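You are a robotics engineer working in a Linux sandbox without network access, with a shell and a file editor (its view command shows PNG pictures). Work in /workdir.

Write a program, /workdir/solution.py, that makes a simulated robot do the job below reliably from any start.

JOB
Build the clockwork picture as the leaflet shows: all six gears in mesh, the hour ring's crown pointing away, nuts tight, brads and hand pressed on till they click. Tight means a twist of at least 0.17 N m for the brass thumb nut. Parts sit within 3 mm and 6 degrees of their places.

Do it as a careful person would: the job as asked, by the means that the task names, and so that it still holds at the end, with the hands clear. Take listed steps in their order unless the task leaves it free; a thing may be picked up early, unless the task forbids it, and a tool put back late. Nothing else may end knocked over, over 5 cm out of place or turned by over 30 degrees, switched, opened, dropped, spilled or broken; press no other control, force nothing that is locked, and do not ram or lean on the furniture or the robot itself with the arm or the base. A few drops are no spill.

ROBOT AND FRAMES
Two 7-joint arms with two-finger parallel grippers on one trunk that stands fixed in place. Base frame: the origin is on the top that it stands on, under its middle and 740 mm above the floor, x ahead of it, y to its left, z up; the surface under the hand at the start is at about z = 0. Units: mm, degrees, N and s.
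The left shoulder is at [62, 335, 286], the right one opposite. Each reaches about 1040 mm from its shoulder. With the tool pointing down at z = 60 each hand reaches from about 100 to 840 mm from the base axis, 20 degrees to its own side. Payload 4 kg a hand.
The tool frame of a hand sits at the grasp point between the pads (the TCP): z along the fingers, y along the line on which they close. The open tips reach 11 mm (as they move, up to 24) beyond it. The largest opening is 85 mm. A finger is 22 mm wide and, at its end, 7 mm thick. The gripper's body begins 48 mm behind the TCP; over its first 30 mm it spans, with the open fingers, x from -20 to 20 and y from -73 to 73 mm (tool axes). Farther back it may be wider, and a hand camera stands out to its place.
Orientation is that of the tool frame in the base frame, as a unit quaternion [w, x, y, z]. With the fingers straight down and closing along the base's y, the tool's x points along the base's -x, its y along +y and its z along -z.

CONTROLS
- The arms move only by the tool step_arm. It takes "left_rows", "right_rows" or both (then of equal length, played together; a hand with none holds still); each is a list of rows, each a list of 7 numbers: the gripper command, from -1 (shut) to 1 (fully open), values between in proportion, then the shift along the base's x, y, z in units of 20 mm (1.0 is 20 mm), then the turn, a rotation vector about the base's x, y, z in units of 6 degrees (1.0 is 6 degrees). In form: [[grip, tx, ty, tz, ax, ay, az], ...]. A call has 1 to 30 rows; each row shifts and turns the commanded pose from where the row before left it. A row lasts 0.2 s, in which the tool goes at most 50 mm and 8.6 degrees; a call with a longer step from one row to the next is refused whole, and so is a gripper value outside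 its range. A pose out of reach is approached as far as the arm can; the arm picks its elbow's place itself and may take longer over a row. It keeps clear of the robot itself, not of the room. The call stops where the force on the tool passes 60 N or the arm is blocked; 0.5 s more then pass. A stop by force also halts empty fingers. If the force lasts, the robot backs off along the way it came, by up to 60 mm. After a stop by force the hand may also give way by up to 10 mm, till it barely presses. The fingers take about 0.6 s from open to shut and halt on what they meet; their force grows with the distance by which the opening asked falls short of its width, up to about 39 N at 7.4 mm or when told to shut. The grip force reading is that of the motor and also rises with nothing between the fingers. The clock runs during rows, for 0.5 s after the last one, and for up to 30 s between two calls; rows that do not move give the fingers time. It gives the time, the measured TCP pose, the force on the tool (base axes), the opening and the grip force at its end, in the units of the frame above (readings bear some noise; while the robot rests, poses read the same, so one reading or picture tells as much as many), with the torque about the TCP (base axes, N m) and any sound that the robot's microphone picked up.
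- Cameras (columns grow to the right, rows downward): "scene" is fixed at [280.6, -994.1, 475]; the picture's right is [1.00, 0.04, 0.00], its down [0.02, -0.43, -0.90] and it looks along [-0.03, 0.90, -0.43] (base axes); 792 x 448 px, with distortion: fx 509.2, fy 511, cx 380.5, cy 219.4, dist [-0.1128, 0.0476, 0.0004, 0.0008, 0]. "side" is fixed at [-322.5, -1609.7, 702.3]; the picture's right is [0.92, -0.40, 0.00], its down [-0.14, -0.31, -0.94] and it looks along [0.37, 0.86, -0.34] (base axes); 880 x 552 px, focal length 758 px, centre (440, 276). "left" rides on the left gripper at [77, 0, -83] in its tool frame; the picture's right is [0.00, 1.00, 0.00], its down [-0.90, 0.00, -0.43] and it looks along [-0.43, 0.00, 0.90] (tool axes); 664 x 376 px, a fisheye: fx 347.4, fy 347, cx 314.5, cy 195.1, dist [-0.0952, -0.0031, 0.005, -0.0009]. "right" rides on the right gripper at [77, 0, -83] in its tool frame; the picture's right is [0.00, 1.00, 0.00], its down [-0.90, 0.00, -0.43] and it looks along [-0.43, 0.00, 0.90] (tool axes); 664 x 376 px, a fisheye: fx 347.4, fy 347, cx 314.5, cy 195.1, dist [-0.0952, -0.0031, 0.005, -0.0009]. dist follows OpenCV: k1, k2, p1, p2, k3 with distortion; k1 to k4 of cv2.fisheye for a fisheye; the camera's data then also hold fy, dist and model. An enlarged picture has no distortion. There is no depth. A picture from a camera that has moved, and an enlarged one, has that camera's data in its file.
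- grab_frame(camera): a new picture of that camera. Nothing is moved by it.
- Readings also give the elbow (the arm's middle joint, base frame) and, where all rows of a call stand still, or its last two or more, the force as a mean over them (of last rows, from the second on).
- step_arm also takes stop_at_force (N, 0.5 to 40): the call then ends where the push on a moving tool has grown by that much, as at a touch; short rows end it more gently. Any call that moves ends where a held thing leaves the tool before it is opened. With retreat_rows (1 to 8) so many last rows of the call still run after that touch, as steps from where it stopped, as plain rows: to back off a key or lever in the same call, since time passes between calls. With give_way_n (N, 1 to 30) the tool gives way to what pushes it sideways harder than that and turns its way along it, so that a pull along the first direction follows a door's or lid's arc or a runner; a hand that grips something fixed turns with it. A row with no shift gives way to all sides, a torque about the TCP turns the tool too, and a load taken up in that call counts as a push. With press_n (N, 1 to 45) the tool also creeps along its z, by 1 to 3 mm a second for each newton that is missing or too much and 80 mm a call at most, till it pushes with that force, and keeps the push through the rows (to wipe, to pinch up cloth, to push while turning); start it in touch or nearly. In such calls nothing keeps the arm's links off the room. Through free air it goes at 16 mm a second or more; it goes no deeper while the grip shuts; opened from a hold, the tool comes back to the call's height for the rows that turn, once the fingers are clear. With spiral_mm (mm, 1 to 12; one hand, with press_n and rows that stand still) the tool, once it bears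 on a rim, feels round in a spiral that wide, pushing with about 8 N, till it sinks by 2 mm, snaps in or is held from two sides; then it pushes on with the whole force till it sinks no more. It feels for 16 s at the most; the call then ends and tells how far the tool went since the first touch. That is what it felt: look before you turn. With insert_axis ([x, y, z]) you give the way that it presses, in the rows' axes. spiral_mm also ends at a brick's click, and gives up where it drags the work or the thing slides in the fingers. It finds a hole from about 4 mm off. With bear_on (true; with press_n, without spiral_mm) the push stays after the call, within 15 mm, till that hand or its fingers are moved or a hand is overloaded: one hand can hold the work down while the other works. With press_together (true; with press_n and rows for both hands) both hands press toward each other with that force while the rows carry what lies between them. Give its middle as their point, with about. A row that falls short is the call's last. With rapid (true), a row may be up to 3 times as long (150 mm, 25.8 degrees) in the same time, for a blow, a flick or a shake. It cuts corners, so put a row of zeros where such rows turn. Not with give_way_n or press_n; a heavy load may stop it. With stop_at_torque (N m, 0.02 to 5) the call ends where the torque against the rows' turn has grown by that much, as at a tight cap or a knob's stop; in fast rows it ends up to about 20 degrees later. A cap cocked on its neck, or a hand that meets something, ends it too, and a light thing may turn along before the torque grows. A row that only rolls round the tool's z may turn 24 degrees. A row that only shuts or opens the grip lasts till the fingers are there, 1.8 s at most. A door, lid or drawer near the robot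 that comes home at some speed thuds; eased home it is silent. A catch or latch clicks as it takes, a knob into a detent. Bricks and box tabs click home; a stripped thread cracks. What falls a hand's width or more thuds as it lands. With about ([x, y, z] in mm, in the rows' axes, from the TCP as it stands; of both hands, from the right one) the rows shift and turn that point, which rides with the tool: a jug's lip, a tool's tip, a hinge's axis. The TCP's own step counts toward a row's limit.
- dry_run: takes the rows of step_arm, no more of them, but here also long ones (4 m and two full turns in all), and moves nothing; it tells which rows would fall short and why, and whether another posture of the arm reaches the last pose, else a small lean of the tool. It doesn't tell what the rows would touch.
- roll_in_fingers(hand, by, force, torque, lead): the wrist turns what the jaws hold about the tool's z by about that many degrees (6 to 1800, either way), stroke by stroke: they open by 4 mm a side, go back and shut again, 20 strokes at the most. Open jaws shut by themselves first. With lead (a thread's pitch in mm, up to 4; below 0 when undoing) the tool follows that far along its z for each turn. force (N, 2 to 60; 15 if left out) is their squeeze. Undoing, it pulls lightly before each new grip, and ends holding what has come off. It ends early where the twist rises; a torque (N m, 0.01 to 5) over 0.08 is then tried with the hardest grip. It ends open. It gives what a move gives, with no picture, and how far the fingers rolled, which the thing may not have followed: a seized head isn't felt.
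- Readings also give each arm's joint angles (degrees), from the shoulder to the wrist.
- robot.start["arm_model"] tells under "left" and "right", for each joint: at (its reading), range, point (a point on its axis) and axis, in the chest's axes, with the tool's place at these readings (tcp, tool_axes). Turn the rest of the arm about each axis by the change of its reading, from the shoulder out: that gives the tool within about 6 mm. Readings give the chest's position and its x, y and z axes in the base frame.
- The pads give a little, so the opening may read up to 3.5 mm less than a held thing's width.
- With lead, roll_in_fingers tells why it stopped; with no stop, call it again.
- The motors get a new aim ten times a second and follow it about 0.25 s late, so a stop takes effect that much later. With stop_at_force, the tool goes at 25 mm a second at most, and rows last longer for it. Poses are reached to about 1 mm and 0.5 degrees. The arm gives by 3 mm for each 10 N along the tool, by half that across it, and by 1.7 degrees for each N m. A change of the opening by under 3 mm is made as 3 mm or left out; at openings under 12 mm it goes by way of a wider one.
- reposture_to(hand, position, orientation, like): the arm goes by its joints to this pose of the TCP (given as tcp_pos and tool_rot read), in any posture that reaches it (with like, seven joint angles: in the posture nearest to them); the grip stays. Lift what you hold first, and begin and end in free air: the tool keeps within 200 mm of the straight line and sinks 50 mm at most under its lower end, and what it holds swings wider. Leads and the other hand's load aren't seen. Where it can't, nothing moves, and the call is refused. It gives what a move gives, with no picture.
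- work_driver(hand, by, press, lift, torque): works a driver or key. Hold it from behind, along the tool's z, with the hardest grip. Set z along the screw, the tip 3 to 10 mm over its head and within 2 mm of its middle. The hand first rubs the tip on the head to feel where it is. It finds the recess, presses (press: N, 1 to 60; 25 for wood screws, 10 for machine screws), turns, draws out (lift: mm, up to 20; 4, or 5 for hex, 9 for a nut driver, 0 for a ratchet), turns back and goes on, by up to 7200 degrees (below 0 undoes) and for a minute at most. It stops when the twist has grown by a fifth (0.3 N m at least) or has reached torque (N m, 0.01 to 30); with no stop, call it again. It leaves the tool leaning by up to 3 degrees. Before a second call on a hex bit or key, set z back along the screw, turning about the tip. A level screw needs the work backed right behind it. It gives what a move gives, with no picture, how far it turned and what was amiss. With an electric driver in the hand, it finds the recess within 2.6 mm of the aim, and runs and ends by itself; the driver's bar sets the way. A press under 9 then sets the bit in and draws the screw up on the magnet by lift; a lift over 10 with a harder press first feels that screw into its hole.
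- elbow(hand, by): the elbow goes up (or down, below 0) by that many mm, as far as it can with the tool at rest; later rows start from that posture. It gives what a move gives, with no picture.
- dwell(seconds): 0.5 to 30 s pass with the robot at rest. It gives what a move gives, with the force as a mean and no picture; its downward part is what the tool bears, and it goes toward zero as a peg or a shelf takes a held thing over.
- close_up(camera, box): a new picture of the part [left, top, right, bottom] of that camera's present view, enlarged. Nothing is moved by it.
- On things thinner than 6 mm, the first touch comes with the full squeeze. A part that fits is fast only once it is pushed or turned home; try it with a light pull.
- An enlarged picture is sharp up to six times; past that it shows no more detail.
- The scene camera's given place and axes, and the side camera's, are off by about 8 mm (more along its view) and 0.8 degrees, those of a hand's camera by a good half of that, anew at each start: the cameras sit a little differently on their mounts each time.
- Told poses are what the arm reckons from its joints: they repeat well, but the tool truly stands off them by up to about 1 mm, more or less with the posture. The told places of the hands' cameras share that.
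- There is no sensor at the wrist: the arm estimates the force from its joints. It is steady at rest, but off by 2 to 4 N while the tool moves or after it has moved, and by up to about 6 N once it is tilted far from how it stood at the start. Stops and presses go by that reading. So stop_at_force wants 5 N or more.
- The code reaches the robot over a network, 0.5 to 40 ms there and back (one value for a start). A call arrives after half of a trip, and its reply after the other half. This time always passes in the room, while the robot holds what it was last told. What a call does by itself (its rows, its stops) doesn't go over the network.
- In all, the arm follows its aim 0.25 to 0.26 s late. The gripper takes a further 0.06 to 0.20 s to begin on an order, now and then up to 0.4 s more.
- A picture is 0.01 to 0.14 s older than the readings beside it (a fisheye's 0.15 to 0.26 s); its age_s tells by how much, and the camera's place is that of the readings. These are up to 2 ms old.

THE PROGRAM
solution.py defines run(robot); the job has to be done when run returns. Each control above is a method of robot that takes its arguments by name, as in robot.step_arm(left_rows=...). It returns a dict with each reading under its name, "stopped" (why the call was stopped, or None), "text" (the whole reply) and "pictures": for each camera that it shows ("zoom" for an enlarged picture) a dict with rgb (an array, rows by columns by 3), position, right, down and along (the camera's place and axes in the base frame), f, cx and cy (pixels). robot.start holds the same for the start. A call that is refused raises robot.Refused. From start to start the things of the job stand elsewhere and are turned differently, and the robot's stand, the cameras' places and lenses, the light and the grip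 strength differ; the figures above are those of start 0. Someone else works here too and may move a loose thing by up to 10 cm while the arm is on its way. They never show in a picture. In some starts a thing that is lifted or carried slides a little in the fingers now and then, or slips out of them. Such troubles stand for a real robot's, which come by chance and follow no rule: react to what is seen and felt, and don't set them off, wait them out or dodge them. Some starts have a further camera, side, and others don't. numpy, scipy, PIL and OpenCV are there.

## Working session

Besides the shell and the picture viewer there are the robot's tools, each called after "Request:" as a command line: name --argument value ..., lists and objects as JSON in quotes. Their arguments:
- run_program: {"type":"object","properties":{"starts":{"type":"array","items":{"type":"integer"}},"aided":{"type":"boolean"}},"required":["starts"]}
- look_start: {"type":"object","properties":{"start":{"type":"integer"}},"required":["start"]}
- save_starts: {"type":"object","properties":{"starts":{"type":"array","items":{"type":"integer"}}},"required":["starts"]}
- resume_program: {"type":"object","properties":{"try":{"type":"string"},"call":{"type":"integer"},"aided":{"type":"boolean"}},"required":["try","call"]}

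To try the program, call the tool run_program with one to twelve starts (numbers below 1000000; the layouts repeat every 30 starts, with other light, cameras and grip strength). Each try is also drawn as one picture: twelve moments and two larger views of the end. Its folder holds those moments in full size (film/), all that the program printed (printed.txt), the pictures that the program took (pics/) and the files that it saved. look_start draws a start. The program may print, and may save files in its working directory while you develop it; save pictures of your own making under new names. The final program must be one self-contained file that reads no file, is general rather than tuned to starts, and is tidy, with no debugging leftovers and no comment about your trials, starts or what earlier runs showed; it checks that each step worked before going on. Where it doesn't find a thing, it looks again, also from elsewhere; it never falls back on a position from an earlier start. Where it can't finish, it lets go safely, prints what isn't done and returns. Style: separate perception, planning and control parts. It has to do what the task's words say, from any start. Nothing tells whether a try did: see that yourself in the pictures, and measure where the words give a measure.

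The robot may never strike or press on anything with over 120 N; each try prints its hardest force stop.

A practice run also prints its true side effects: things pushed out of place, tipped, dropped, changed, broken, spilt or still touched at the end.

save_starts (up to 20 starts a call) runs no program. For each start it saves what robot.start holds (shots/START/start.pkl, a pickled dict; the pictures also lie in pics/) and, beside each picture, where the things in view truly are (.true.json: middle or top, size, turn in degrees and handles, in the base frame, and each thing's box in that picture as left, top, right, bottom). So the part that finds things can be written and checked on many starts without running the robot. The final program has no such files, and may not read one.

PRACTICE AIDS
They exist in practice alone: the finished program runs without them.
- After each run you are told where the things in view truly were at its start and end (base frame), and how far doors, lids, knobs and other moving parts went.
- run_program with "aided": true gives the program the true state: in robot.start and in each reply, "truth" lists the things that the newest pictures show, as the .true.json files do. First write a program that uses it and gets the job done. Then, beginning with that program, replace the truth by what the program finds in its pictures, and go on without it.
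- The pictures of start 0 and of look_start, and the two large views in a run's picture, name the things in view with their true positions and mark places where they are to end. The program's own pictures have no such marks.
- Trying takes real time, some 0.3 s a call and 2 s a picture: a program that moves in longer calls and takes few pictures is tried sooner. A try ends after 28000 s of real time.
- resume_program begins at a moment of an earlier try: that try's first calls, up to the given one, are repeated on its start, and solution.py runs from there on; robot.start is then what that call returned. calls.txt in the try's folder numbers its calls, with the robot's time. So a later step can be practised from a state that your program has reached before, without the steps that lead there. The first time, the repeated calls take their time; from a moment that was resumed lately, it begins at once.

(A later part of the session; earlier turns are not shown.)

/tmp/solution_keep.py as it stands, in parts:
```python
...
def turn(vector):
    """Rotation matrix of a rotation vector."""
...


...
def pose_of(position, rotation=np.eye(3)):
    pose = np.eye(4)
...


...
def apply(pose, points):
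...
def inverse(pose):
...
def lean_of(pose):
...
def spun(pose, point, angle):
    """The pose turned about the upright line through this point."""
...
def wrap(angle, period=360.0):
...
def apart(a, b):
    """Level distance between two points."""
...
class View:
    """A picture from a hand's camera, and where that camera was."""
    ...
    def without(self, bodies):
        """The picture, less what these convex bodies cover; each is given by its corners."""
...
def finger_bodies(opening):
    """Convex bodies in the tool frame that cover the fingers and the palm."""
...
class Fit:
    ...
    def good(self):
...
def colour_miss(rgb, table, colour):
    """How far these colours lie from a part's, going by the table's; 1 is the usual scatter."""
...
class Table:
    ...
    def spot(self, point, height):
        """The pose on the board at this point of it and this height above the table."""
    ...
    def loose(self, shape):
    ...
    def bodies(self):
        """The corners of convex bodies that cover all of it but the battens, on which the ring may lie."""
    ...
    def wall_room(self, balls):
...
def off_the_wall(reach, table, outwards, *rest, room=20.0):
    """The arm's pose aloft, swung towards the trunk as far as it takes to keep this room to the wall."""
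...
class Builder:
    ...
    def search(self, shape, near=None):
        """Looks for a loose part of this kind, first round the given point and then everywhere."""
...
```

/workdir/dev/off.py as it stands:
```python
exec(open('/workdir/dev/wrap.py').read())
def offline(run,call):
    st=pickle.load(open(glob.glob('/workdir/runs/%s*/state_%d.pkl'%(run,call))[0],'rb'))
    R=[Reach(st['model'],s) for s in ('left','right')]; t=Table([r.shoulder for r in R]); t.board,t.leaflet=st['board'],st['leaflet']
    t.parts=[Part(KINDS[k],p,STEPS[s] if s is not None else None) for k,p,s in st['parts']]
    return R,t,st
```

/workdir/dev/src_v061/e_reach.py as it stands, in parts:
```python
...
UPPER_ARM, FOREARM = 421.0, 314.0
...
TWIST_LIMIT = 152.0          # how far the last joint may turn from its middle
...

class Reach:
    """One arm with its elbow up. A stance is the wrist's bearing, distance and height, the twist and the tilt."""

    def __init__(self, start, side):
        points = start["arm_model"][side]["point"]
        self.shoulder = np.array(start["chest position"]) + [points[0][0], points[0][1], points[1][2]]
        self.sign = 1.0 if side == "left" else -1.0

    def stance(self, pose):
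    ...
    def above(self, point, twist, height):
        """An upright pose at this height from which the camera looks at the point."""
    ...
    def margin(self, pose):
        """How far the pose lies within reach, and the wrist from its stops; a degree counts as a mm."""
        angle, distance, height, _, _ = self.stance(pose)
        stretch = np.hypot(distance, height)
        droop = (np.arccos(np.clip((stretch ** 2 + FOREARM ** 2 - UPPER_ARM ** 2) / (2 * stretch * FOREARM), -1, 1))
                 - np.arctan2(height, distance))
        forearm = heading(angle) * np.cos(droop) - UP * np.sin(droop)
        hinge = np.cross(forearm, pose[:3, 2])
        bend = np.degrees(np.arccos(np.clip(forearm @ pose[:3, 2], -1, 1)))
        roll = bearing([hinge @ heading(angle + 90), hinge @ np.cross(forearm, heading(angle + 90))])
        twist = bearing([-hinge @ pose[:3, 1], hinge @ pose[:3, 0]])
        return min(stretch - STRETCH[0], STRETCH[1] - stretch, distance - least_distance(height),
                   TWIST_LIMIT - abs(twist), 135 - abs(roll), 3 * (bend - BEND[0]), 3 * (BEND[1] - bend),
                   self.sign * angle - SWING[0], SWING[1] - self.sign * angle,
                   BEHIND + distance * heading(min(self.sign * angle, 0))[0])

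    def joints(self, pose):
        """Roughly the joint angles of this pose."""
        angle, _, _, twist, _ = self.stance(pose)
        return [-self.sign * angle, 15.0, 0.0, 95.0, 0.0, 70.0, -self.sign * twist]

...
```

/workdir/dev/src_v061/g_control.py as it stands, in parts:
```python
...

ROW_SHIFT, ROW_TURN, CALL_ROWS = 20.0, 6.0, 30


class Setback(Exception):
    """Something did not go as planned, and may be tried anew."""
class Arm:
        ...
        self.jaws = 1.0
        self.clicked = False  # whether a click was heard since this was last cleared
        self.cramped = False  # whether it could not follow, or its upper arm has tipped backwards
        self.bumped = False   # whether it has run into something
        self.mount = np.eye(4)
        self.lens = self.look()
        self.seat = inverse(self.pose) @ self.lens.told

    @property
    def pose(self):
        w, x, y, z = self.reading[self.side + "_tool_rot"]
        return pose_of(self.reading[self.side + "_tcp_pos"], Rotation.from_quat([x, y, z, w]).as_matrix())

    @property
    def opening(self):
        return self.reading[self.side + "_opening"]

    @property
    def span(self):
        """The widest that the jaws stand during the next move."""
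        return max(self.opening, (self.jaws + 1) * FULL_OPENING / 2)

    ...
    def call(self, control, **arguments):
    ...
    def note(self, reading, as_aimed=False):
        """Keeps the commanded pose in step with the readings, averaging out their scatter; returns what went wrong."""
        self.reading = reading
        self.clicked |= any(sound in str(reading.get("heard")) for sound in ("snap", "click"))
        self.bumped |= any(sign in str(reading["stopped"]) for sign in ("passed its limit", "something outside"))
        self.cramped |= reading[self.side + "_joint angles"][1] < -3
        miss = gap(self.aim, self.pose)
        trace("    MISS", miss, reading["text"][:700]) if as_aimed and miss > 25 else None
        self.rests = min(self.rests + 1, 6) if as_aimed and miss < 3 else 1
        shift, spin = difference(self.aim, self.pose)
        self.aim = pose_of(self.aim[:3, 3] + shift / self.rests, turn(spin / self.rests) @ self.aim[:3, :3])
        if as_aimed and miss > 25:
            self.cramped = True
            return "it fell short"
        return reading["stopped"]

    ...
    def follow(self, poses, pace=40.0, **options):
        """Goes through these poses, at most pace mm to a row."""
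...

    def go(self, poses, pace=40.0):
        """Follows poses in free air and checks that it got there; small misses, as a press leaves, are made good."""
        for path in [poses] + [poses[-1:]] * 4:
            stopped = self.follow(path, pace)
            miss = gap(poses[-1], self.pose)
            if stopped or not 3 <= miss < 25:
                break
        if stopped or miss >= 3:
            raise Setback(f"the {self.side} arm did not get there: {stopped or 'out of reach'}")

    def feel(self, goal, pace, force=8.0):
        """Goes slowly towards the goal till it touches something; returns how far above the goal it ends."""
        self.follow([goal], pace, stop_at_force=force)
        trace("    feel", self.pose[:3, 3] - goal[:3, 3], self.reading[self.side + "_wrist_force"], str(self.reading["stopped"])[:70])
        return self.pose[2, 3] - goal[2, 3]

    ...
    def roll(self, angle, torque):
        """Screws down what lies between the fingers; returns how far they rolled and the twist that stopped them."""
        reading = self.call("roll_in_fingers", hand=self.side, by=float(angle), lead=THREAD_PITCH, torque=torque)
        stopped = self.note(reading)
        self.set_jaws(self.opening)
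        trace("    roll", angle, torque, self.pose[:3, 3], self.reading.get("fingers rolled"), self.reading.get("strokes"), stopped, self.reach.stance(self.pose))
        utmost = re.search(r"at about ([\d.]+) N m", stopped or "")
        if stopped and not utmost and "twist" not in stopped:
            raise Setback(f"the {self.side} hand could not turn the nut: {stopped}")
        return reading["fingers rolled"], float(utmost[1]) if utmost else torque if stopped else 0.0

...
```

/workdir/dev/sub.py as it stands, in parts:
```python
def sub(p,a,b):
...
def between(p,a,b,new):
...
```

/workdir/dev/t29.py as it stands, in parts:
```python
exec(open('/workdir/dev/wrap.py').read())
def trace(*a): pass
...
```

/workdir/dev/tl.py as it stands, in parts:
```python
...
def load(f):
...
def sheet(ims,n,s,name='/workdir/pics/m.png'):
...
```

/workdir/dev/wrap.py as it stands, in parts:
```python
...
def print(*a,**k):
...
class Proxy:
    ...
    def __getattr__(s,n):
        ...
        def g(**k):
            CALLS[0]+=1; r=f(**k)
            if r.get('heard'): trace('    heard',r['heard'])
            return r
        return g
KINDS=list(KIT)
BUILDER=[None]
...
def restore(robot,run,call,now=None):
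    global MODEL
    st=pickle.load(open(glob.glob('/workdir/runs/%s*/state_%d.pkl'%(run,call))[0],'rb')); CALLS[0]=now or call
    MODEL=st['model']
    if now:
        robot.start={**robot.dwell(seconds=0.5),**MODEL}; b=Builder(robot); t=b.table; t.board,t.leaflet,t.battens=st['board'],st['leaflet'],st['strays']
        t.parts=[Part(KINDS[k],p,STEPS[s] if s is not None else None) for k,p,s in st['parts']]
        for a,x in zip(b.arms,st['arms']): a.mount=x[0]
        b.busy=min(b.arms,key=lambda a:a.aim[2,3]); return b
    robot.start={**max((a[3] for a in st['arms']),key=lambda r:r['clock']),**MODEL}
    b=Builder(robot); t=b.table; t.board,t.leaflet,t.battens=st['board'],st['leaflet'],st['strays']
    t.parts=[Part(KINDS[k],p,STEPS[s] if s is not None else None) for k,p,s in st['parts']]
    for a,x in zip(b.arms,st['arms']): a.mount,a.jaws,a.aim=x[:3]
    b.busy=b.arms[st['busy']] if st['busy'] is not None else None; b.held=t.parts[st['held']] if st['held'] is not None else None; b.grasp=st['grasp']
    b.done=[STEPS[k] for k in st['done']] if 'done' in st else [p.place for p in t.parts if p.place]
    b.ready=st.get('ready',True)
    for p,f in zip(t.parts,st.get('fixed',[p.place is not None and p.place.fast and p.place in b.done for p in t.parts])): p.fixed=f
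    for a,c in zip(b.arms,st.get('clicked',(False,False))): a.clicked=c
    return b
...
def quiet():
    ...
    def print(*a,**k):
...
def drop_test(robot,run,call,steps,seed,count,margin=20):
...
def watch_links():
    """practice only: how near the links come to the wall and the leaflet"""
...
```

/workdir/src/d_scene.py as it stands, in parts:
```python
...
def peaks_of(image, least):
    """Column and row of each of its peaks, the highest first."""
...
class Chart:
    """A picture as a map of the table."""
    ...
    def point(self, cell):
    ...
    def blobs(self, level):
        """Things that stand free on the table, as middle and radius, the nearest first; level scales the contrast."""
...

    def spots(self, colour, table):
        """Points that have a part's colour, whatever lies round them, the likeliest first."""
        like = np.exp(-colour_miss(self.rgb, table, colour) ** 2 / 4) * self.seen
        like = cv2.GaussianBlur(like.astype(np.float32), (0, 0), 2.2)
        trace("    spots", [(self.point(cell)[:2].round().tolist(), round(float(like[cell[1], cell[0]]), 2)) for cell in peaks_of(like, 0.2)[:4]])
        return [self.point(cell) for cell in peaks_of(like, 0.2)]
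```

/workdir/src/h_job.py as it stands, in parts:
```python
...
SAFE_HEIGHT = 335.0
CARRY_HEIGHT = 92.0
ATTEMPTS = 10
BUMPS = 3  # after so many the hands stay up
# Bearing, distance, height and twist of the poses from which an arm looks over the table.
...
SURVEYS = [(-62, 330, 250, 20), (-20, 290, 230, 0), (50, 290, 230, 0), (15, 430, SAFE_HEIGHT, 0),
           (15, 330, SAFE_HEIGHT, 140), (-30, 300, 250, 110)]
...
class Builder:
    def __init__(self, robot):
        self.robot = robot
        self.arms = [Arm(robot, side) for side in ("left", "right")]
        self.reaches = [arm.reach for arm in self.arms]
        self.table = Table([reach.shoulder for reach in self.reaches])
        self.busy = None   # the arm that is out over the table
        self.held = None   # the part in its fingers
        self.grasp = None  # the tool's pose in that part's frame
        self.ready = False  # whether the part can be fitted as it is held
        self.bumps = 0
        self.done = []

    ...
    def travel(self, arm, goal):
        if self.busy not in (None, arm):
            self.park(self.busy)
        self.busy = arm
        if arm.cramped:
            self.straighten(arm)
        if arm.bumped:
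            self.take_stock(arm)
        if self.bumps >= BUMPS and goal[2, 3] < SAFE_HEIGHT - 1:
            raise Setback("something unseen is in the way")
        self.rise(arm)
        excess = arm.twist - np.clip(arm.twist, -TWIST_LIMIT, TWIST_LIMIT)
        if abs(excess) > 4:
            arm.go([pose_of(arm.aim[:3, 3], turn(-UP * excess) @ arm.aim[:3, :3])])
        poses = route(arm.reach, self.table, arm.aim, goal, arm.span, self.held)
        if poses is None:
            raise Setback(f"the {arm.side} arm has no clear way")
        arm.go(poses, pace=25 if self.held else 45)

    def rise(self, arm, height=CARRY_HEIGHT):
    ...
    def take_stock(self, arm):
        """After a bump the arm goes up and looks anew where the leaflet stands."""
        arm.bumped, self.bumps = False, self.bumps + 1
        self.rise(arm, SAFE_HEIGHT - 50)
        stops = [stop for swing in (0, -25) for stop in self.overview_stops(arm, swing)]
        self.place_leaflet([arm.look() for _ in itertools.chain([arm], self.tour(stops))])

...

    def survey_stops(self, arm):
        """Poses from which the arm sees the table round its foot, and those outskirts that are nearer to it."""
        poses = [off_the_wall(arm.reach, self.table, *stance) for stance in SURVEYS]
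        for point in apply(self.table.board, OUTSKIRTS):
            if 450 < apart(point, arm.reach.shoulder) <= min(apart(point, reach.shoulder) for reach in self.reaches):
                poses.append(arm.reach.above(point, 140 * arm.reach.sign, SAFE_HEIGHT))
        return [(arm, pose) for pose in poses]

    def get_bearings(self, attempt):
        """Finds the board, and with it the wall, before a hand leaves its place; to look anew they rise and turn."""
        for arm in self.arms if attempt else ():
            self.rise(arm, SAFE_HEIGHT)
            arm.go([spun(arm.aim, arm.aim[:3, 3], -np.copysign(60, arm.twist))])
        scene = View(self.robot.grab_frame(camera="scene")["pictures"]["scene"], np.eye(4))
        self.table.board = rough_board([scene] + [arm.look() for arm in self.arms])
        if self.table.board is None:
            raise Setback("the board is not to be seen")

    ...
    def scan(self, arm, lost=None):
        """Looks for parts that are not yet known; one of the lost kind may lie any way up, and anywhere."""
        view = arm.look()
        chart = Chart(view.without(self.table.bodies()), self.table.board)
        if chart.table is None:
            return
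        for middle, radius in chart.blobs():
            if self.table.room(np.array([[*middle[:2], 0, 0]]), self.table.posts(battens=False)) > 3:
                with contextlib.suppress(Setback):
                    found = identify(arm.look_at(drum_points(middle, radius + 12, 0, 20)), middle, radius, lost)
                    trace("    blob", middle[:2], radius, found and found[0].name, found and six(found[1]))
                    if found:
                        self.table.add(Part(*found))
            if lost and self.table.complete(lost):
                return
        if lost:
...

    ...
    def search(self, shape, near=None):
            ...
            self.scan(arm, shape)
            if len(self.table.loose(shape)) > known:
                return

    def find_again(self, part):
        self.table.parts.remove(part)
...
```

```bash
cd /workdir; cat > /tmp/a.py <<'E'
exec(open('/workdir/dev/off.py').read())
trace=lambda *a:None
import collections
done=set(); ims=[]
for d in sorted(glob.glob('/workdir/runs/0*'))[::-1]:
    run=d.split('/')[-1]; lay=int(run.split('start')[1])%30
    calls=sorted(int(f.split('_')[-1][:-4]) for f in glob.glob(d+'/state_*.pkl'))
    if not calls or lay in done or not 60<calls[0]<200: continue
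    try: R,t,st=offline(run,calls[0])
    except Exception as e: continue
    if any(p.place for p in t.parts) or len(t.parts)<15: continue
    fs=[f for f in sorted(glob.glob(d+'/pics/*_left.png')+glob.glob(d+'/pics/*_right.png')) if 20<int(f.split('/')[-1].split('_')[0])<calls[0]]
    if len(fs)<6: continue
    done.add(lay); parts=t.parts; t.parts=[]; out=[]; n=0
    for f in fs:
        v=View(load(f),st['arms']['right' in f][0]); tool=v.told@inverse(TOLD)
        v=v.without([apply(tool,b) for b in finger_bodies(85)]); ch=Chart(v.without(t.bodies()),t.board)
        if ch.table is None: continue
        A=ch.blobs(1); n+=len(A)
        for m,r in ch.blobs(1.6):
            if any(apart(m,a)+abs(r-b)<8 for a,b in A): continue
            p=min(parts,key=lambda p:apart(p.middle,m)-p.shape.radius)
            cov=[round(b) for a,b in A if apart(m,a)<b]
            out.append((p.shape.name if apart(p.middle,m)<p.shape.radius+15 else '-',round(r),cov))
    print(run,len(fs),n,out)
    if len(done)>=10: break
E
python /tmp/a.py
```

```text
062_start1023 12 146 [('large pewter gear', 20, [29]), ('clock hand', 43, [76]), ('-', 27, [41]), ('-', 40, [57]), ('enamel brad', 9, [17]), ('-', 21, [38]), ('small pewter gear', 13, [20]), ('clock hand', 21, [35]), ('-', 53, [60]), ('smallest copper gear', 20, [24]), ('-', 16, [24]), ('large pewter gear', 17, [29]), ('clock hand', 32, [68]), ('-', 52, [72]), ('large pewter gear', 18, [28]), ('clock hand', 28, [48]), ('-', 39, [49]), ('large pewter gear', 20, [28]), ('clock hand', 33, [57]), ('-', 56, [59]), ('-', 31, [41]), ('small pewter gear', 11, [21]), ('clock hand', 34, [56]), ('-', 64, []), ('small pewter gear', 13, [22]), ('-', 37, [55]), ('large pewter gear', 20, [29]), ('-', 50, [62]), ('clock hand', 26, [47]), ('large pewter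 gear', 19, [29]), ('large pewter gear', 19, [28]), ('large pewter gear', 14, [28]), ('clock hand', 36, [67]), ('hour ring', 21, [30]), ('-', 18, [40]), ('hour ring', 20, [42]), ('smallest copper gear', 19, [27]), ('-', 16, [32]), ('clock hand', 24, [50])]
062_start1019 14 162 [('-', 51, [65]), ('hour ring', 21, [60]), ('hour ring', 20, [60]), ('hour ring', 8, [51]), ('hour ring', 12, [51]), ('hour ring', 15, [51, 24]), ('small pewter gear', 14, [20]), ('-', 54, [59]), ('-', 44, []), ('-', 25, []), ('hour ring', 27, [38, 54]), ('hour ring', 14, [54]), ('-', 45, [77]), ('hour ring', 14, [23, 60]), ('hour ring', 18, [60]), ('hour ring', 15, [60]), ('-', 42, [67]), ('-', 36, []), ('hour ring', 13, [69]), ('hour ring', 21, [69]), ('hour ring', 19, [69]), ('-', 49, [70]), ('-', 24, [61]), ('-', 68, []), ('hour ring', 34, [51]), ('hour ring', 32, [51]), ('hour ring', 13, []), ('-', 32, [66]), ('hour ring', 26, [44]), ('hour ring', 31, [44, 40]), ('hour ring', 17, [58]), ('hour ring', 27, [58]), ('small pewter gear', 12, [17]), ('clock hand', 13, [22]), ('-', 55, []), ('hour ring', 33, [69]), ('hour ring', 23, [69]), ('hour ring', 26, [69]), ('hour ring', 19, [69]), ('-', 48, [72]), ('-', 31, [48]), ('hour ring', 57, [72]), ('hour ring', 13, [72]), ('hour ring', 8, [72])]
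060_start82 12 168 [('largest brass gear', 24, [91]), ('-', 22, [53]), ('hour ring', 42, [54]), ('hour ring', 27, [54]), ('hour ring', 14, [54, 30]), ('-', 15, [38]), ('largest brass gear', 33, []), ('largest brass gear', 34, [56]), ('hour ring', 14, [48]), ('hour ring', 13, [48]), ('hour ring', 27, [48, 40]), ('-', 59, [73]), ('hour ring', 9, [18]), ('-', 32, [53]), ('-', 62, [70]), ('large pewter gear', 23, [30]), ('-', 34, [62]), ('-', 40, [55]), ('hour ring', 8, [16]), ('-', 26, [62]), ('-', 90, []), ('-', 78, []), ('large pewter gear', 19, [29]), ('-', 26, [59]), ('large pewter gear', 20, [28]), ('-', 56, [71]), ('enamel brad', 12, [16]), ('hour ring', 18, [72]), ('hour ring', 27, [72]), ('-', 56, [63]), ('hour ring', 15, [71]), ('hour ring', 22, [71]), ('hour ring', 19, [71]), ('-', 16, [37]), ('small pewter gear', 18, [22]), ('-', 37, [43])]
060_start111 14 151 [('-', 49, [57]), ('small pewter gear', 14, [21]), ('small pewter gear', 10, [21]), ('-', 21, []), ('-', 40, []), ('large pewter gear', 22, [29]), ('-', 22, [70]), ('-', 16, [43]), ('enamel brad', 18, [43]), ('-', 11, [33]), ('small pewter gear', 19, [22]), ('-', 47, [70]), ('-', 60, [78]), ('-', 27, [86]), ('-', 17, []), ('large pewter gear', 24, [29]), ('-', 58, [69]), ('small pewter gear', 19, [22]), ('-', 60, [71]), ('-', 36, [64]), ('-', 30, [40]), ('-', 63, []), ('-', 15, [24]), ('-', 30, []), ('-', 34, []), ('-', 24, []), ('-', 30, [65]), ('-', 50, [65]), ('-', 27, [34]), ('large pewter gear', 23, [30]), ('-', 18, [42]), ('-', 57, [64]), ('-', 16, [26]), ('-', 60, [79]), ('-', 38, [57]), ('-', 19, [42]), ('-', 25, [82]), ('-', 57, [69]), ('hour ring', 45, [75]), ('hour ring', 42, [75]), ('hour ring', 14, [75]), ('enamel brad', 18, [50]), ('-', 27, [50]), ('hour ring', 48, [70]), ('hour ring', 26, [70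]), ('hour ring', 21, [70]), ('hour ring', 18, [67]), ('hour ring', 18, [67])]
046_start167 10 133 [('-', 13, [77]), ('hour ring', 38, [51]), ('-', 10, [52]), ('-', 29, [45]), ('large pewter gear', 19, [28]), ('small pewter gear', 16, [21]), ('clock hand', 12, [21]), ('large pewter gear', 19, [27]), ('brass thumb nut', 16, [24]), ('hour ring', 25, [36]), ('hour ring', 10, [50]), ('hour ring', 16, [50]), ('large pewter gear', 20, [29]), ('-', 29, [43]), ('-', 36, [47]), ('enamel brad', 14, [65]), ('-', 35, [65]), ('-', 63, [72]), ('-', 41, [50]), ('-', 39, [46]), ('-', 41, []), ('-', 14, []), ('-', 49, [64]), ('-', 25, []), ('large pewter gear', 18, [29]), ('hour ring', 18, [52]), ('hour ring', 11, [52]), ('-', 52, [56])]
046_start165 12 134 [('hour ring', 17, [53]), ('hour ring', 8, [53]), ('hour ring', 26, [53]), ('hour ring', 21, [28]), ('hour ring', 11, [47]), ('-', 43, []), ('-', 73, []), ('hour ring', 24, [54]), ('-', 7, [38]), ('hour ring', 14, [49]), ('hour ring', 21, [49]), ('-', 29, [47]), ('hour ring', 46, [56]), ('hour ring', 35, [56]), ('hour ring', 12, [56, 29]), ('large pewter gear', 25, [30]), ('-', 14, [47]), ('large pewter gear', 20, [29]), ('-', 23, [42]), ('-', 57, [74]), ('hour ring', 26, [53]), ('hour ring', 27, [53]), ('-', 66, []), ('-', 59, []), ('hour ring', 27, [43]), ('hour ring', 42, [61]), ('hour ring', 10, [61]), ('hour ring', 27, [61]), ('hour ring', 14, [61, 24]), ('-', 86, []), ('-', 21, [30])]
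046_start159 10 123 [('large pewter gear', 22, [29]), ('-', 28, [38]), ('hour ring', 14, [20]), ('-', 57, [65]), ('-', 19, []), ('-', 50, [92]), ('large pewter gear', 21, [29]), ('hour ring', 9, [28]), ('-', 32, [52]), ('-', 19, [25]), ('-', 26, [51]), ('-', 11, []), ('-', 46, [51]), ('-', 27, [33]), ('small pewter gear', 13, [22]), ('small pewter gear', 12, [20]), ('-', 29, []), ('large pewter gear', 19, [29]), ('hour ring', 30, [46]), ('hour ring', 14, [46]), ('hour ring', 26, [46, 31])]
046_start157 11 116 [('hour ring', 34, [71]), ('hour ring', 20, [71]), ('hour ring', 27, [71]), ('hour ring', 21, [71]), ('hour ring', 15, [53]), ('hour ring', 27, [53]), ('-', 31, []), ('-', 56, []), ('-', 87, [90]), ('hour ring', 8, [70]), ('hour ring', 26, [70]), ('-', 17, [47]), ('hour ring', 13, [51]), ('hour ring', 18, [51]), ('-', 24, [50]), ('hour ring', 42, [76]), ('hour ring', 35, [76]), ('-', 60, [70]), ('large pewter gear', 24, [30]), ('-', 25, [86]), ('-', 62, [86]), ('-', 12, [45]), ('hour ring', 22, [59]), ('hour ring', 13, [59]), ('hour ring', 16, [59]), ('hour ring', 28, [59]), ('-', 27, []), ('hour ring', 14, [70]), ('hour ring', 43, [71])]
046_start156 10 134 [('hour ring', 41, [56]), ('hour ring', 27, [56]), ('-', 17, [40]), ('hour ring', 12, [56]), ('-', 32, [41, 58]), ('-', 46, [58]), ('-', 32, [84]), ('-', 17, [55]), ('-', 15, [28]), ('-', 30, [55]), ('-', 50, [67]), ('small pewter gear', 10, [20]), ('-', 43, [53]), ('-', 30, []), ('hour ring', 25, [55]), ('hour ring', 17, [55]), ('hour ring', 27, [55])]
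046_start155 11 137 [('hour ring', 39, [51]), ('large pewter gear', 17, [27]), ('-', 23, [39]), ('clock hand', 12, [21]), ('-', 53, []), ('-', 26, [53]), ('large pewter gear', 19, [29]), ('-', 21, []), ('-', 30, [34]), ('-', 43, [88]), ('clock hand', 14, [24]), ('-', 63, [77]), ('large pewter gear', 15, [28]), ('-', 30, [43]), ('hour ring', 16, [54]), ('hour ring', 18, [54]), ('hour ring', 26, [54]), ('hour ring', 10, [52]), ('hour ring', 27, [52]), ('hour ring', 20, [30])]
```

```bash
cd /workdir; cat > /tmp/e.py <<'E'
exec(open('/workdir/dev/sub.py').read())
between('d_scene.py','    def spots(self',None,'''    def spots(self, colour, table):
        """Points that have a part's colour, the likeliest first; wide areas of it, as a floor may be, count less."""
        like, bare = (np.exp(-colour_miss(rgb, table, colour) ** 2 / 4) for rgb in (self.rgb, table))
        near, wide = (cv2.GaussianBlur((like * self.seen).astype(np.float32), (0, 0), blur) for blur in (2.2, 20))
        return [self.point(cell) for cell in peaks_of(near - 3 * np.maximum(wide - float(bare), 0), 0.2)]
''')
sub('h_job.py','''        for middle, radius in chart.blobs():
''','''        blobs = chart.blobs(1.0)
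        cores = [core for core in (chart.blobs(1.6) if lost else ())  # these are rid of shadows that they touch
                 if all(apart(core[0], middle) + abs(core[1] - radius) > 8 for middle, radius in blobs)]
        for middle, radius in blobs + cores:
''')
sub('h_job.py','''    def survey_stops(self, arm):
        """Poses from which the arm sees the table round its foot, and those outskirts that are nearer to it."""
        poses = [off_the_wall(arm.reach, self.table, *stance) for stance in SURVEYS]
''','''    def survey_stops(self, arm):
        """Poses from which the arm sees the table round its foot, and those outskirts that are nearer to it."""
        swing = 20 * (self.vain_searches % 3)
        poses = [off_the_wall(arm.reach, self.table, outwards + swing, *rest) for outwards, *rest in SURVEYS]
''')
sub('h_job.py','poses.append(arm.reach.above(point, 140 * arm.reach.sign, SAFE_HEIGHT))','poses.append(arm.reach.above(point, (140 - 3 * swing) * arm.reach.sign, SAFE_HEIGHT))')
sub('h_job.py','''            if len(self.table.loose(shape)) > known:
                return
''','''            if len(self.table.loose(shape)) > known:
                return
        self.vain_searches += 1
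''')
sub('h_job.py','''        self.bumps = 0
''','''        self.bumps = self.vain_searches = 0
''')
sub('h_job.py','''        arm.go(poses, pace=25 if self.held else 45)
''','''        leg = 8 if any(lean_of(pose) < 165 for pose in [arm.aim] + poses) else len(poses)
        for first in range(0, len(poses), leg):
            self.mind_elbow(arm)
            arm.go(poses[first:first + leg], pace=25 if self.held else 45, within=20 if poses[first + leg:] else 3)
        self.mind_elbow(arm)

    def mind_elbow(self, arm):
        """As the tool tilts and turns the elbow drifts aside; it is raised before it nears the leaflet or the wall."""
        exposed = arm.elbow[2] < ELBOW_HEIGHT or self.table.wall_room(np.r_[arm.elbow, 0][None]) < 150
        if exposed and arm.reach.highest_elbow(arm.aim) - arm.elbow[2] > 25:
            trace("  elbow", arm.elbow, arm.reach.highest_elbow(arm.aim), arm.reach.stance(arm.aim))
            arm.raise_elbow()
''')
sub('h_job.py','''CARRY_HEIGHT = 92.0
''','''CARRY_HEIGHT = 92.0
ELBOW_HEIGHT = 470.0
''')
sub('h_job.py','''        arm.bumped, self.bumps = False, self.bumps + 1
        self.rise(arm, SAFE_HEIGHT - 50)
''','''        print(f"The {arm.side} arm has bumped into something.")
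        self.bumps += 1
        self.rise(arm)
        self.mind_elbow(arm)
        self.rise(arm, SAFE_HEIGHT - 50)
        arm.bumped = False
''')
sub('e_reach.py','''    def joints(self, pose):''','''    def highest_elbow(self, pose):
        _, distance, height, _, _ = self.stance(pose)
        return self.shoulder[2] + height + FOREARM * np.sin(droop_of(distance, height))

    def joints(self, pose):''')
sub('e_reach.py','''        stretch = np.hypot(distance, height)
        droop = (np.arccos(np.clip((stretch ** 2 + FOREARM ** 2 - UPPER_ARM ** 2) / (2 * stretch * FOREARM), -1, 1))
                 - np.arctan2(height, distance))
''','''        stretch, droop = np.hypot(distance, height), droop_of(distance, height)
''')
sub('e_reach.py','''class Reach:''','''def droop_of(distance, height):
    """How steeply, in radians, the forearm comes down to a wrist at this distance and height from the shoulder."""
    stretch = np.hypot(distance, height)
    return (np.arccos(np.clip((stretch ** 2 + FOREARM ** 2 - UPPER_ARM ** 2) / (2 * stretch * FOREARM), -1, 1))
            - np.arctan2(height, distance))


class Reach:''')
sub('g_control.py','''    @property
    def opening(self):''','''    @property
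    def elbow(self):
        return np.array(self.reading[self.side + "_elbow"], float)

    @property
    def opening(self):''')
sub('g_control.py','''any(sign in str(reading["stopped"]) for sign in ("passed its limit", "something outside"))''','''any(sign in str(reading["stopped"]) for sign in ("passed its limit", "something outside"))
        self.bumped |= "leant on" in reading["text"]''')
between('g_control.py','    def go(self','    def feel(self','''    def go(self, poses, pace=40.0, within=3.0):
        """Follows poses in free air and checks that it got there; small misses, as a press leaves, are made good."""
        for path in [poses] + [poses[-1:]] * 4:
            stopped = self.follow(path, pace)
            miss = gap(poses[-1], self.pose)
            if stopped or not within <= miss < 25:
                break
        if stopped or miss >= within:
            raise Setback(f"the {self.side} arm did not get there: {stopped or 'out of reach'}")

    def spin(self, angle):
        """Turns the hand on the spot."""
        self.go([spun(self.aim, self.aim[:3, 3], angle * share) for share in (1 / 3, 2 / 3, 1)])

    def raise_elbow(self):
        self.note(self.call("elbow", hand=self.side, by=300.0), as_aimed=True)

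''')
sub('g_control.py','''        reading = self.call("roll_in_fingers",''','''        if self.twist - min(angle, STROKE) < 25 - TWIST_LIMIT:
            self.spin(STROKE / 2 - 15 - self.twist)
        reading = self.call("roll_in_fingers",''')
sub('g_control.py','''ROW_SHIFT, ROW_TURN, CALL_ROWS = 20.0, 6.0, 30
''','''ROW_SHIFT, ROW_TURN, CALL_ROWS = 20.0, 6.0, 30
STROKE = 180.0  # how far the fingers roll a nut before they grip anew; the wrist needs so much room to its stop
''')
sub('h_job.py','''            arm.go([pose_of(arm.aim[:3, 3], turn(-UP * excess) @ arm.aim[:3, :3])])''','''            arm.spin(-excess)''')
sub('h_job.py','''            arm.go([spun(arm.aim, arm.aim[:3, 3], -np.copysign(60, arm.twist))])''','''            arm.spin(-np.copysign(60, arm.twist))''')
sub('/workdir/dev/wrap.py','''            if r.get('heard'): trace('    heard',r['heard'])''','''            if r.get('heard'): trace('    heard',r['heard'])
            if 'leant' in r['text']: print('LEANT',[l for l in r['text'].split('\\n') if 'leant' in l])
            if n=='roll_in_fingers': trace('    truth',[t for t in r.get('truth',[]) if 'nut' in str(t)][:1])''')
sub('/workdir/dev/wrap.py','''    b.ready=st.get('ready',True)''','''    b.ready=st.get('ready',True)
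    for a in b.arms: t.parking[a.reach]=off_the_wall(a.reach,t,50,340,SAFE_HEIGHT)''')
E
python /tmp/e.py; python - <<'E'
import json,glob,numpy as np
for s in range(30):
    p=json.load(open(glob.glob(f'/workdir/shots/{s}/pics/*scene.json')[0])); print(s,np.round(p['position']).astype(int).tolist(),end='; ')
E
cat dev/build.py; grep -n -i "torque\|twist" dev/*.py | head
```

```text
0 [281, -994, 475]; 1 [171, 85, 1111]; 2 [-52, 63, 1073]; 3 [-554, -480, 456]; 4 [-89, -10, 1112]; 5 [82, 939, 552]; 6 [-39, 204, 1056]; 7 [206, -1192, 370]; 8 [670, 607, 464]; 9 [88, 58, 1102]; 10 [-163, 88, 1115]; 11 [344, -894, 561]; 12 [429, 704, 334]; 13 [566, 620, 411]; 14 [494, -848, 798]; 15 [-83, -1228, 941]; 16 [-12, 2, 1070]; 17 [335, -861, 437]; 18 [334, 959, 383]; 19 [154, -980, 649]; 20 [46, 53, 1112]; 21 [238, 127, 1151]; 22 [-48, -25, 1076]; 23 [-32, -62, 1075]; 24 [274, 102, 1247]; 25 [74, 864, 740]; 26 [-57, 191, 1103]; 27 [21, 98, 1168]; 28 [-13, 119, 1011]; 29 [267, -1173, 777]; """Concatenates src/ into a self-contained solution.py without the development lines."""
import glob,re,sys
lines=[]
for f in sorted(glob.glob('/workdir/src/*.py')):
    text=open(f).read().strip('\n')
    lines+=[l for l in text.split('\n') if not re.match(r'\s*(trace|keep|checkpoint)\(',l)]+['','']
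text='\n'.join(lines).rstrip('\n')+'\n'
compile(text,'solution.py','exec')
out=sys.argv[1] if len(sys.argv)>1 else '/workdir/solution.py'
open(out,'w').write(text)
print(len(text.split('\n')),'lines; long:',[i+1 for i,l in enumerate(text.split('\n')) if len(l)>120], re.findall(r'trace|keep\(|checkpoint|six\(|DEBUG',text))
dev/lib0.py:31:        l=s.last; print(tag,h,'t',l['clock'],l[h+'_tcp_pos'],l[h+'_tool_rot'],'F',l[h+'_wrist_force'],'T',l[h+'_torque'],'op',l[h+'_opening'],l[h+'_finger_force'],'J',l[h+'_joint angles'],'STOP',l['stopped'])
dev/lib0.py:58:    print(tag,h[0],'t',l['clock'],l[h+'_tcp_pos'],'F',l[h+'_wrist_force'],'T',l[h+'_torque'],'op',l[h+'_opening'],l[h+'_finger_force'],[e[:330] for e in extra])
dev/solution_v030.py:302:NUT_TORQUE, NUT_PROOF = 0.3, 0.22  # N m; both lie well above what is asked, as the wrist's reading scatters
dev/solution_v030.py:790:TWIST_LIMIT = 152.0          # how far the last joint may turn from its middle
dev/solution_v030.py:802:    """One arm with its elbow up. A stance is the wrist's bearing, distance and height, the twist and the tilt."""
dev/solution_v030.py:816:        angle, distance, height, twist, tilt = stance
dev/solution_v030.py:817:        axes = tool_axes(angle + 180 + twist, tilt)
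dev/solution_v030.py:820:    def aloft(self, outwards, distance, height, twist=0.0):
dev/solution_v030.py:821:        """An upright pose, its bearing and twist counted towards the arm's own side."""
dev/solution_v030.py:822:        return self.pose([self.sign * outwards, distance, height + WRIST - self.shoulder[2], self.sign * twist, 0])
```

```bash
cd /workdir; grep -h "== step 1[14]" runs/062_start1019/trace.txt runs/062_start1023/trace.txt runs/060_start111/trace.txt runs/060_start112/trace.txt runs/060_start119/trace.txt; cat > /tmp/a.py <<'E'
exec(open('/workdir/dev/tl.py').read())
ims=[]
for f in sorted(glob.glob('/workdir/shots/12/pics/*.png')+glob.glob('/workdir/shots/13/pics/*.png')+glob.glob('/workdir/shots/8/pics/*.png')):
    if 'side' in f: ims.append(load(f)['rgb']); print(f)
if ims: sheet(ims,2,700)
E
python /tmp/a.py
cat > solution.py <<'E'
exec(open('/workdir/dev/wrap.py').read())
def run(robot):
    worst=watch_links(); quiet()
    call=int(re.search(r'\[(\d+)\] == step 14',open('/workdir/runs/062_start1019/trace.txt').read())[1])
    drop_test(robot,'062_start1019',call,16,1,6)
    print(worst); print(robot.dwell(seconds=0.5).get('hardest press of base, trunk or arm so far'))
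E
```

```text
[367] == step 11 copper spacer t 648.4
[419] == step 14 brass thumb nut t 735.0
[397] == step 11 copper spacer t 758.1
[490] == step 14 brass thumb nut t 931.9
[384] == step 11 copper spacer t 705.1
[457] == step 14 brass thumb nut t 842.2
[386] == step 11 copper spacer t 695.9
[438] == step 14 brass thumb nut t 788.5
[365] == step 11 copper spacer t 657.4
[417] == step 14 brass thumb nut t 744.9
/workdir/shots/12/pics/000_side.png
/workdir/shots/13/pics/000_side.png
/workdir/shots/8/pics/000_side.png
```

View /workdir/pics/m.png

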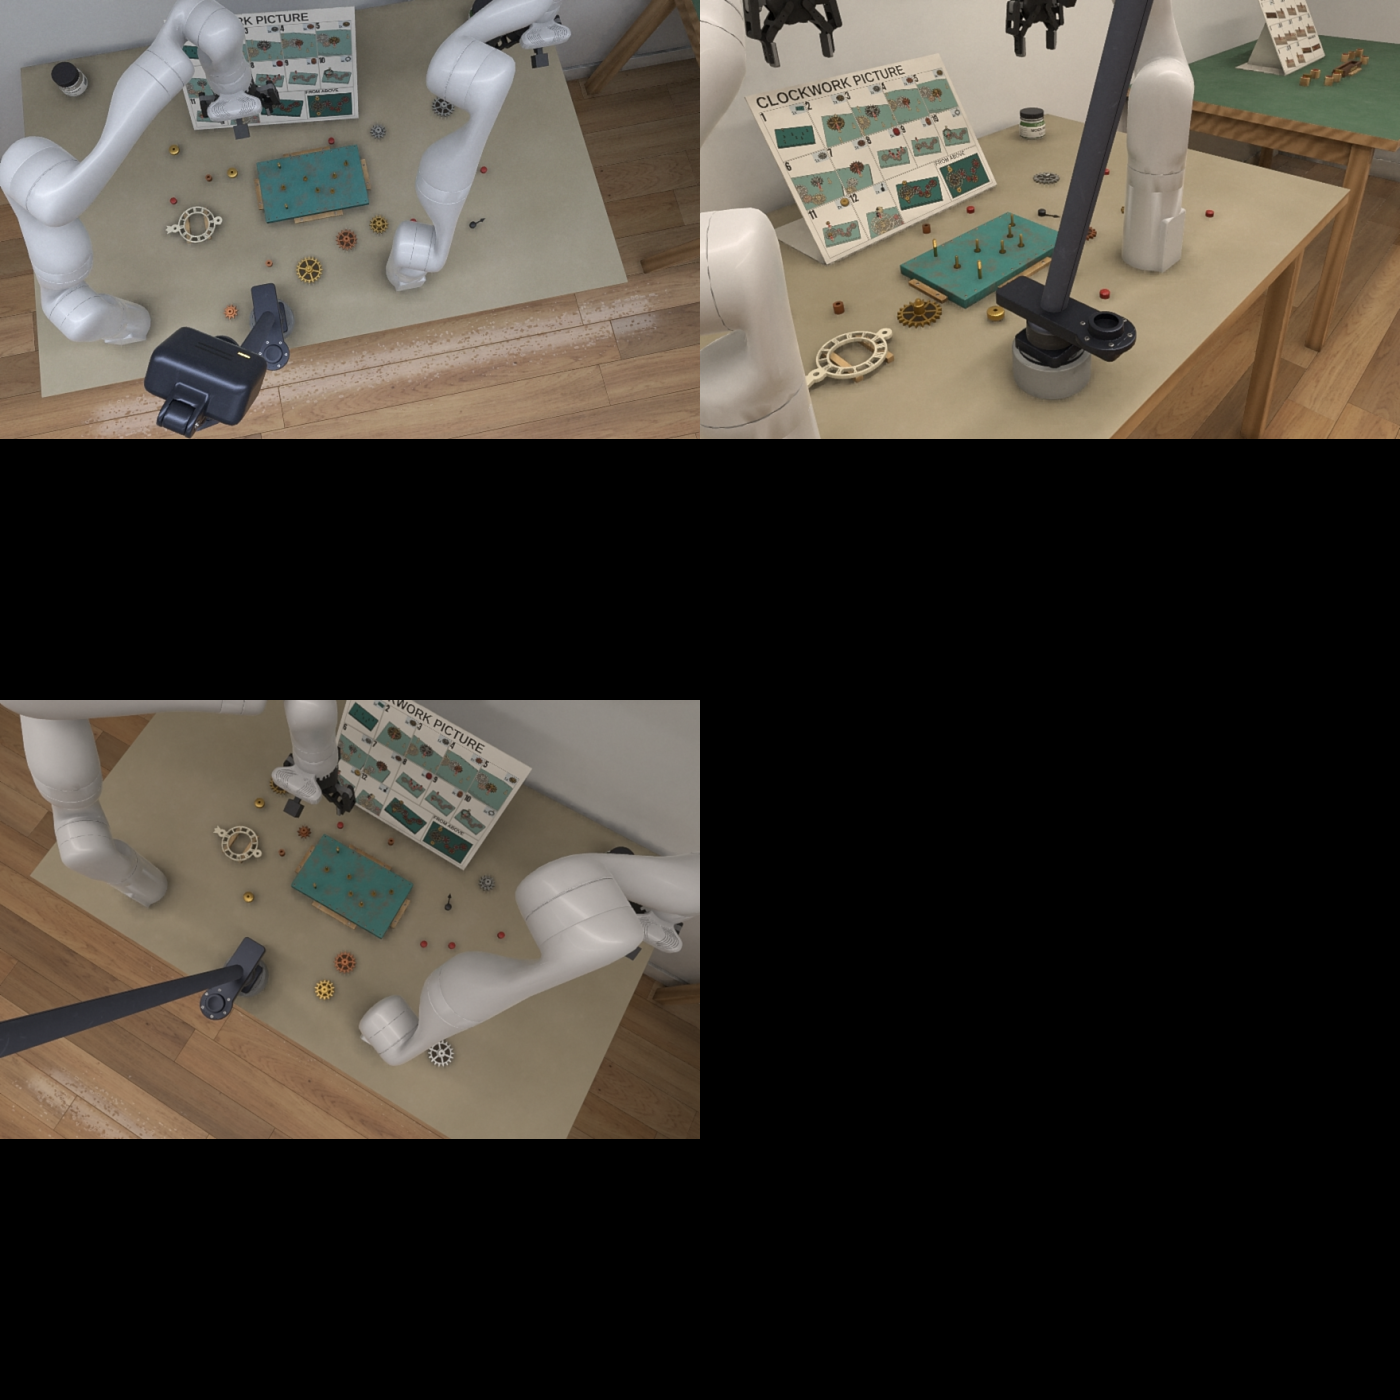

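Request:
resume_program --try "062_start1019" --call 419 --aided true

```text
start 1019: the program ran to its end; ended at 2348 s after 497 calls; force stops 0; side effects: none; picture: runs/065_start1019/film.png
truly, at the start (base frame, mm): largest brass gear middle [225.0, -42.0, 14.0], turned -152.0 degrees; large pewter gear middle [421.0, -642.0, 7.0], turned -178.0 degrees; smallest copper gear middle [42.0, 71.0, 7.0], turned -50.0 degrees; medium brass gear middle [556.0, -748.0, 7.0], turned 48.0 degrees; small pewter gear middle [797.0, -318.0, 7.0], turned 149.0 degrees; broad copper gear middle [254.0, -402.0, 7.0], turned -115.0 degrees; copper spacer middle [228.0, -289.0, 7.0], turned -10.0 degrees; copper spacer middle [247.0, -138.0, 7.0], turned 5.0 degrees; hour ring middle [116.0, -94.0, 12.0], turned 45.0 degrees; enamel brad middle [553.0, -284.0, 6.0], turned -17.0 degrees; enamel brad middle [320.0, -494.0, 6.0], turned -174.0 degrees; enamel brad middle [502.0, -506.0, 6.0], turned -19.0 degrees; enamel brad middle [659.0, -382.0, 6.0], turned -56.0 degrees; enamel brad middle [129.0, 23.0, 6.0], turned 166.0 degrees; brass thumb nut middle [197.0, 125.0, 7.0], turned 168.0 degrees; brass thumb nut middle [142.0, 72.0, 7.0], turned -156.0 degrees
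truly, at the end (base frame, mm): largest brass gear middle [313.0, -222.0, 34.0], turned 111.0 degrees; large pewter gear middle [362.0, -254.0, 27.0], turned -3.0 degrees; smallest copper gear middle [355.0, -296.0, 27.0], turned -78.0 degrees; medium brass gear middle [373.0, -328.0, 27.0], turned 120.0 degrees; small pewter gear middle [409.0, -309.0, 27.0], turned -94.0 degrees; broad copper gear middle [451.0, -315.0, 27.0], turned -21.0 degrees; copper spacer middle [276.0, -260.0, 25.0], turned 19.0 degrees; copper spacer middle [350.0, -185.0, 25.0], turned -55.0 degrees; hour ring middle [318.0, -218.0, 34.0], turned -45.0 degrees; enamel brad middle [373.0, -328.0, 40.0], turned 60.0 degrees; enamel brad middle [362.0, -254.0, 40.0], turned -119.0 degrees; enamel brad middle [355.0, -296.0, 40.0], turned 75.0 degrees; enamel brad middle [409.0, -310.0, 40.0], turned 75.0 degrees; enamel brad middle [451.0, -315.0, 40.0], turned 16.0 degrees; brass thumb nut middle [276.0, -260.0, 44.0], turned 61.0 degrees; brass thumb nut middle [351.0, -185.0, 44.0], turned 92.0 degrees
[433] INJECT brass thumb nut 2.0 135.0 0
[448] INJECT brass thumb nut -38.0 -23.0 0
[682] INJECT brass thumb nut 66.0 -27.0 0
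[696] INJECT brass thumb nut 10.0 -142.0 0
[748] INJECT brass thumb nut 51.0 11.0 0
[915] DONE 16
[915] {('left', 'wall'): (55, 793), ('left', 'swivel'): (-71, 888), ('left', 'leaflet'): (135, 891), ('right', 'wall'): (222, 646), ('ri
[915] None
```

```bash
cd /workdir; grep -E "roll|elbow|Setback|INJECT|resting|skipped|picked" runs/065_start1019/trace.txt | cut -c1-175 | sed 's/the twist at the wrist rose to the torque asked for/TW/'; grep truth runs/065_start1019/trace.txt | tail -1 | cut -c1-600; tail -2 runs/065_start1019/trace.txt
```

```text
[433] INJECT brass thumb nut 2.0 135.0 0
[433] Setback: injected
[448] INJECT brass thumb nut -38.0 -23.0 0
[448] Setback: injected
[606]   resting [ 555.26 -336.58   12.83] 84.61 [-25.51 626.3  -81.59 130.51 -54.  ]
[613]   elbow [ 342.1 -594.1  452.9] 567.65 [-11.06 545.56  70.97 116.06 -19.1 ]
[650]   resting [ 555.26 -336.58   10.63] 19.76 [-24.5  545.13 -29.59 114.5  -42.  ]
[682] INJECT brass thumb nut 66.0 -27.0 0
[682] Setback: injected
[686]     picked [ 429.95 -246.29   18.03   -0.      0.01   -0.45]
[696] INJECT brass thumb nut 10.0 -142.0 0
[696] Setback: injected
[715]   resting [ 491.55 -442.6     9.37] 5.86 [-40.86 496.08 -31.14 115.86 -42.  ]
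[748] INJECT brass thumb nut 51.0 11.0 0
[748] Setback: injected
[755]     picked [ 392.44 -228.48   19.96   -6.3     6.62   -0.85]
[770]     roll 900 0.3 [ 350.6 -185.    68.9] 900.0 6 None [  26.06  328.     92.97 -104.77    0.31]
[773]     roll 900 0.3 [ 350.7 -185.7   66.5] 900.0 6 None [  26.27  328.95   90.57 -105.24   -0.08]
[776]     roll 718.34 0.3 [ 351.1 -185.5   65.2] 379.0 5 TW [ 26.37 325.86  89.3  -82.99   0.05]
[778]     roll 60 0.3 [ 350.9 -185.    65.2] 37.0 2 TW [ 26.6  325.03  89.3   27.81   0.05]
[779]     roll 45 0.22 [ 350.7 -185.    65.3] 1.0 2 TW [ 26.62 324.85  89.4   27.28   0.05]
[860]     picked [ 338.54 -300.16   31.64  129.92   -3.55 -114.47]
[869]   resting [ 173.21 -211.3    10.85] 23.37 [-103.    493.87  -41.94   88.    -45.  ]
[879] Setback: the left arm did not get there: stopped in row 4 (left hand): the held thing left the tool; the commanded pose is now the measured one
[903]     roll 900 0.3 [ 275.5 -260.1   68.1] 900.0 6 None [ -70.04  629.81   92.19 -104.91    0.13]
[906]     roll 900 0.3 [ 275.5 -259.8   67.2] 900.0 6 None [ -70.32  627.22   91.27 -105.09    0.81]
[909]     roll 588.45 0.3 [ 275.8 -259.9   64.9] 386.0 5 TW [-70.11 627.83  88.99 -18.27   0.08]
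[910]     roll 60 0.3 [ 275.8 -259.8   64.9] 15.0 2 TW [-70.03 627.79  89.   -37.79   0.12]
[911]     roll 45 0.22 [ 276.1 -259.5   64.9] 1.0 2 TW [-69.92 628.03  89.   -39.04   0.09]
[911]     truth [{'name': 'brass thumb nut', 'centre': [276.0, -260.0, 44.0], 'size': [25.0, 25.0, 14.0], 'yaw': 61.0, 'tilt': 0, 'foot_top_z': [37.0, 51.0]}]
[915] {('left', 'wall'): (55, 793), ('left', 'swivel'): (-71, 888), ('left', 'leaflet'): (135, 891), ('right', 'wall'): (222, 646), ('right', 'swivel'): (-77, 598), ('right', 'leaflet'): (110, 649)}
[915] None
```

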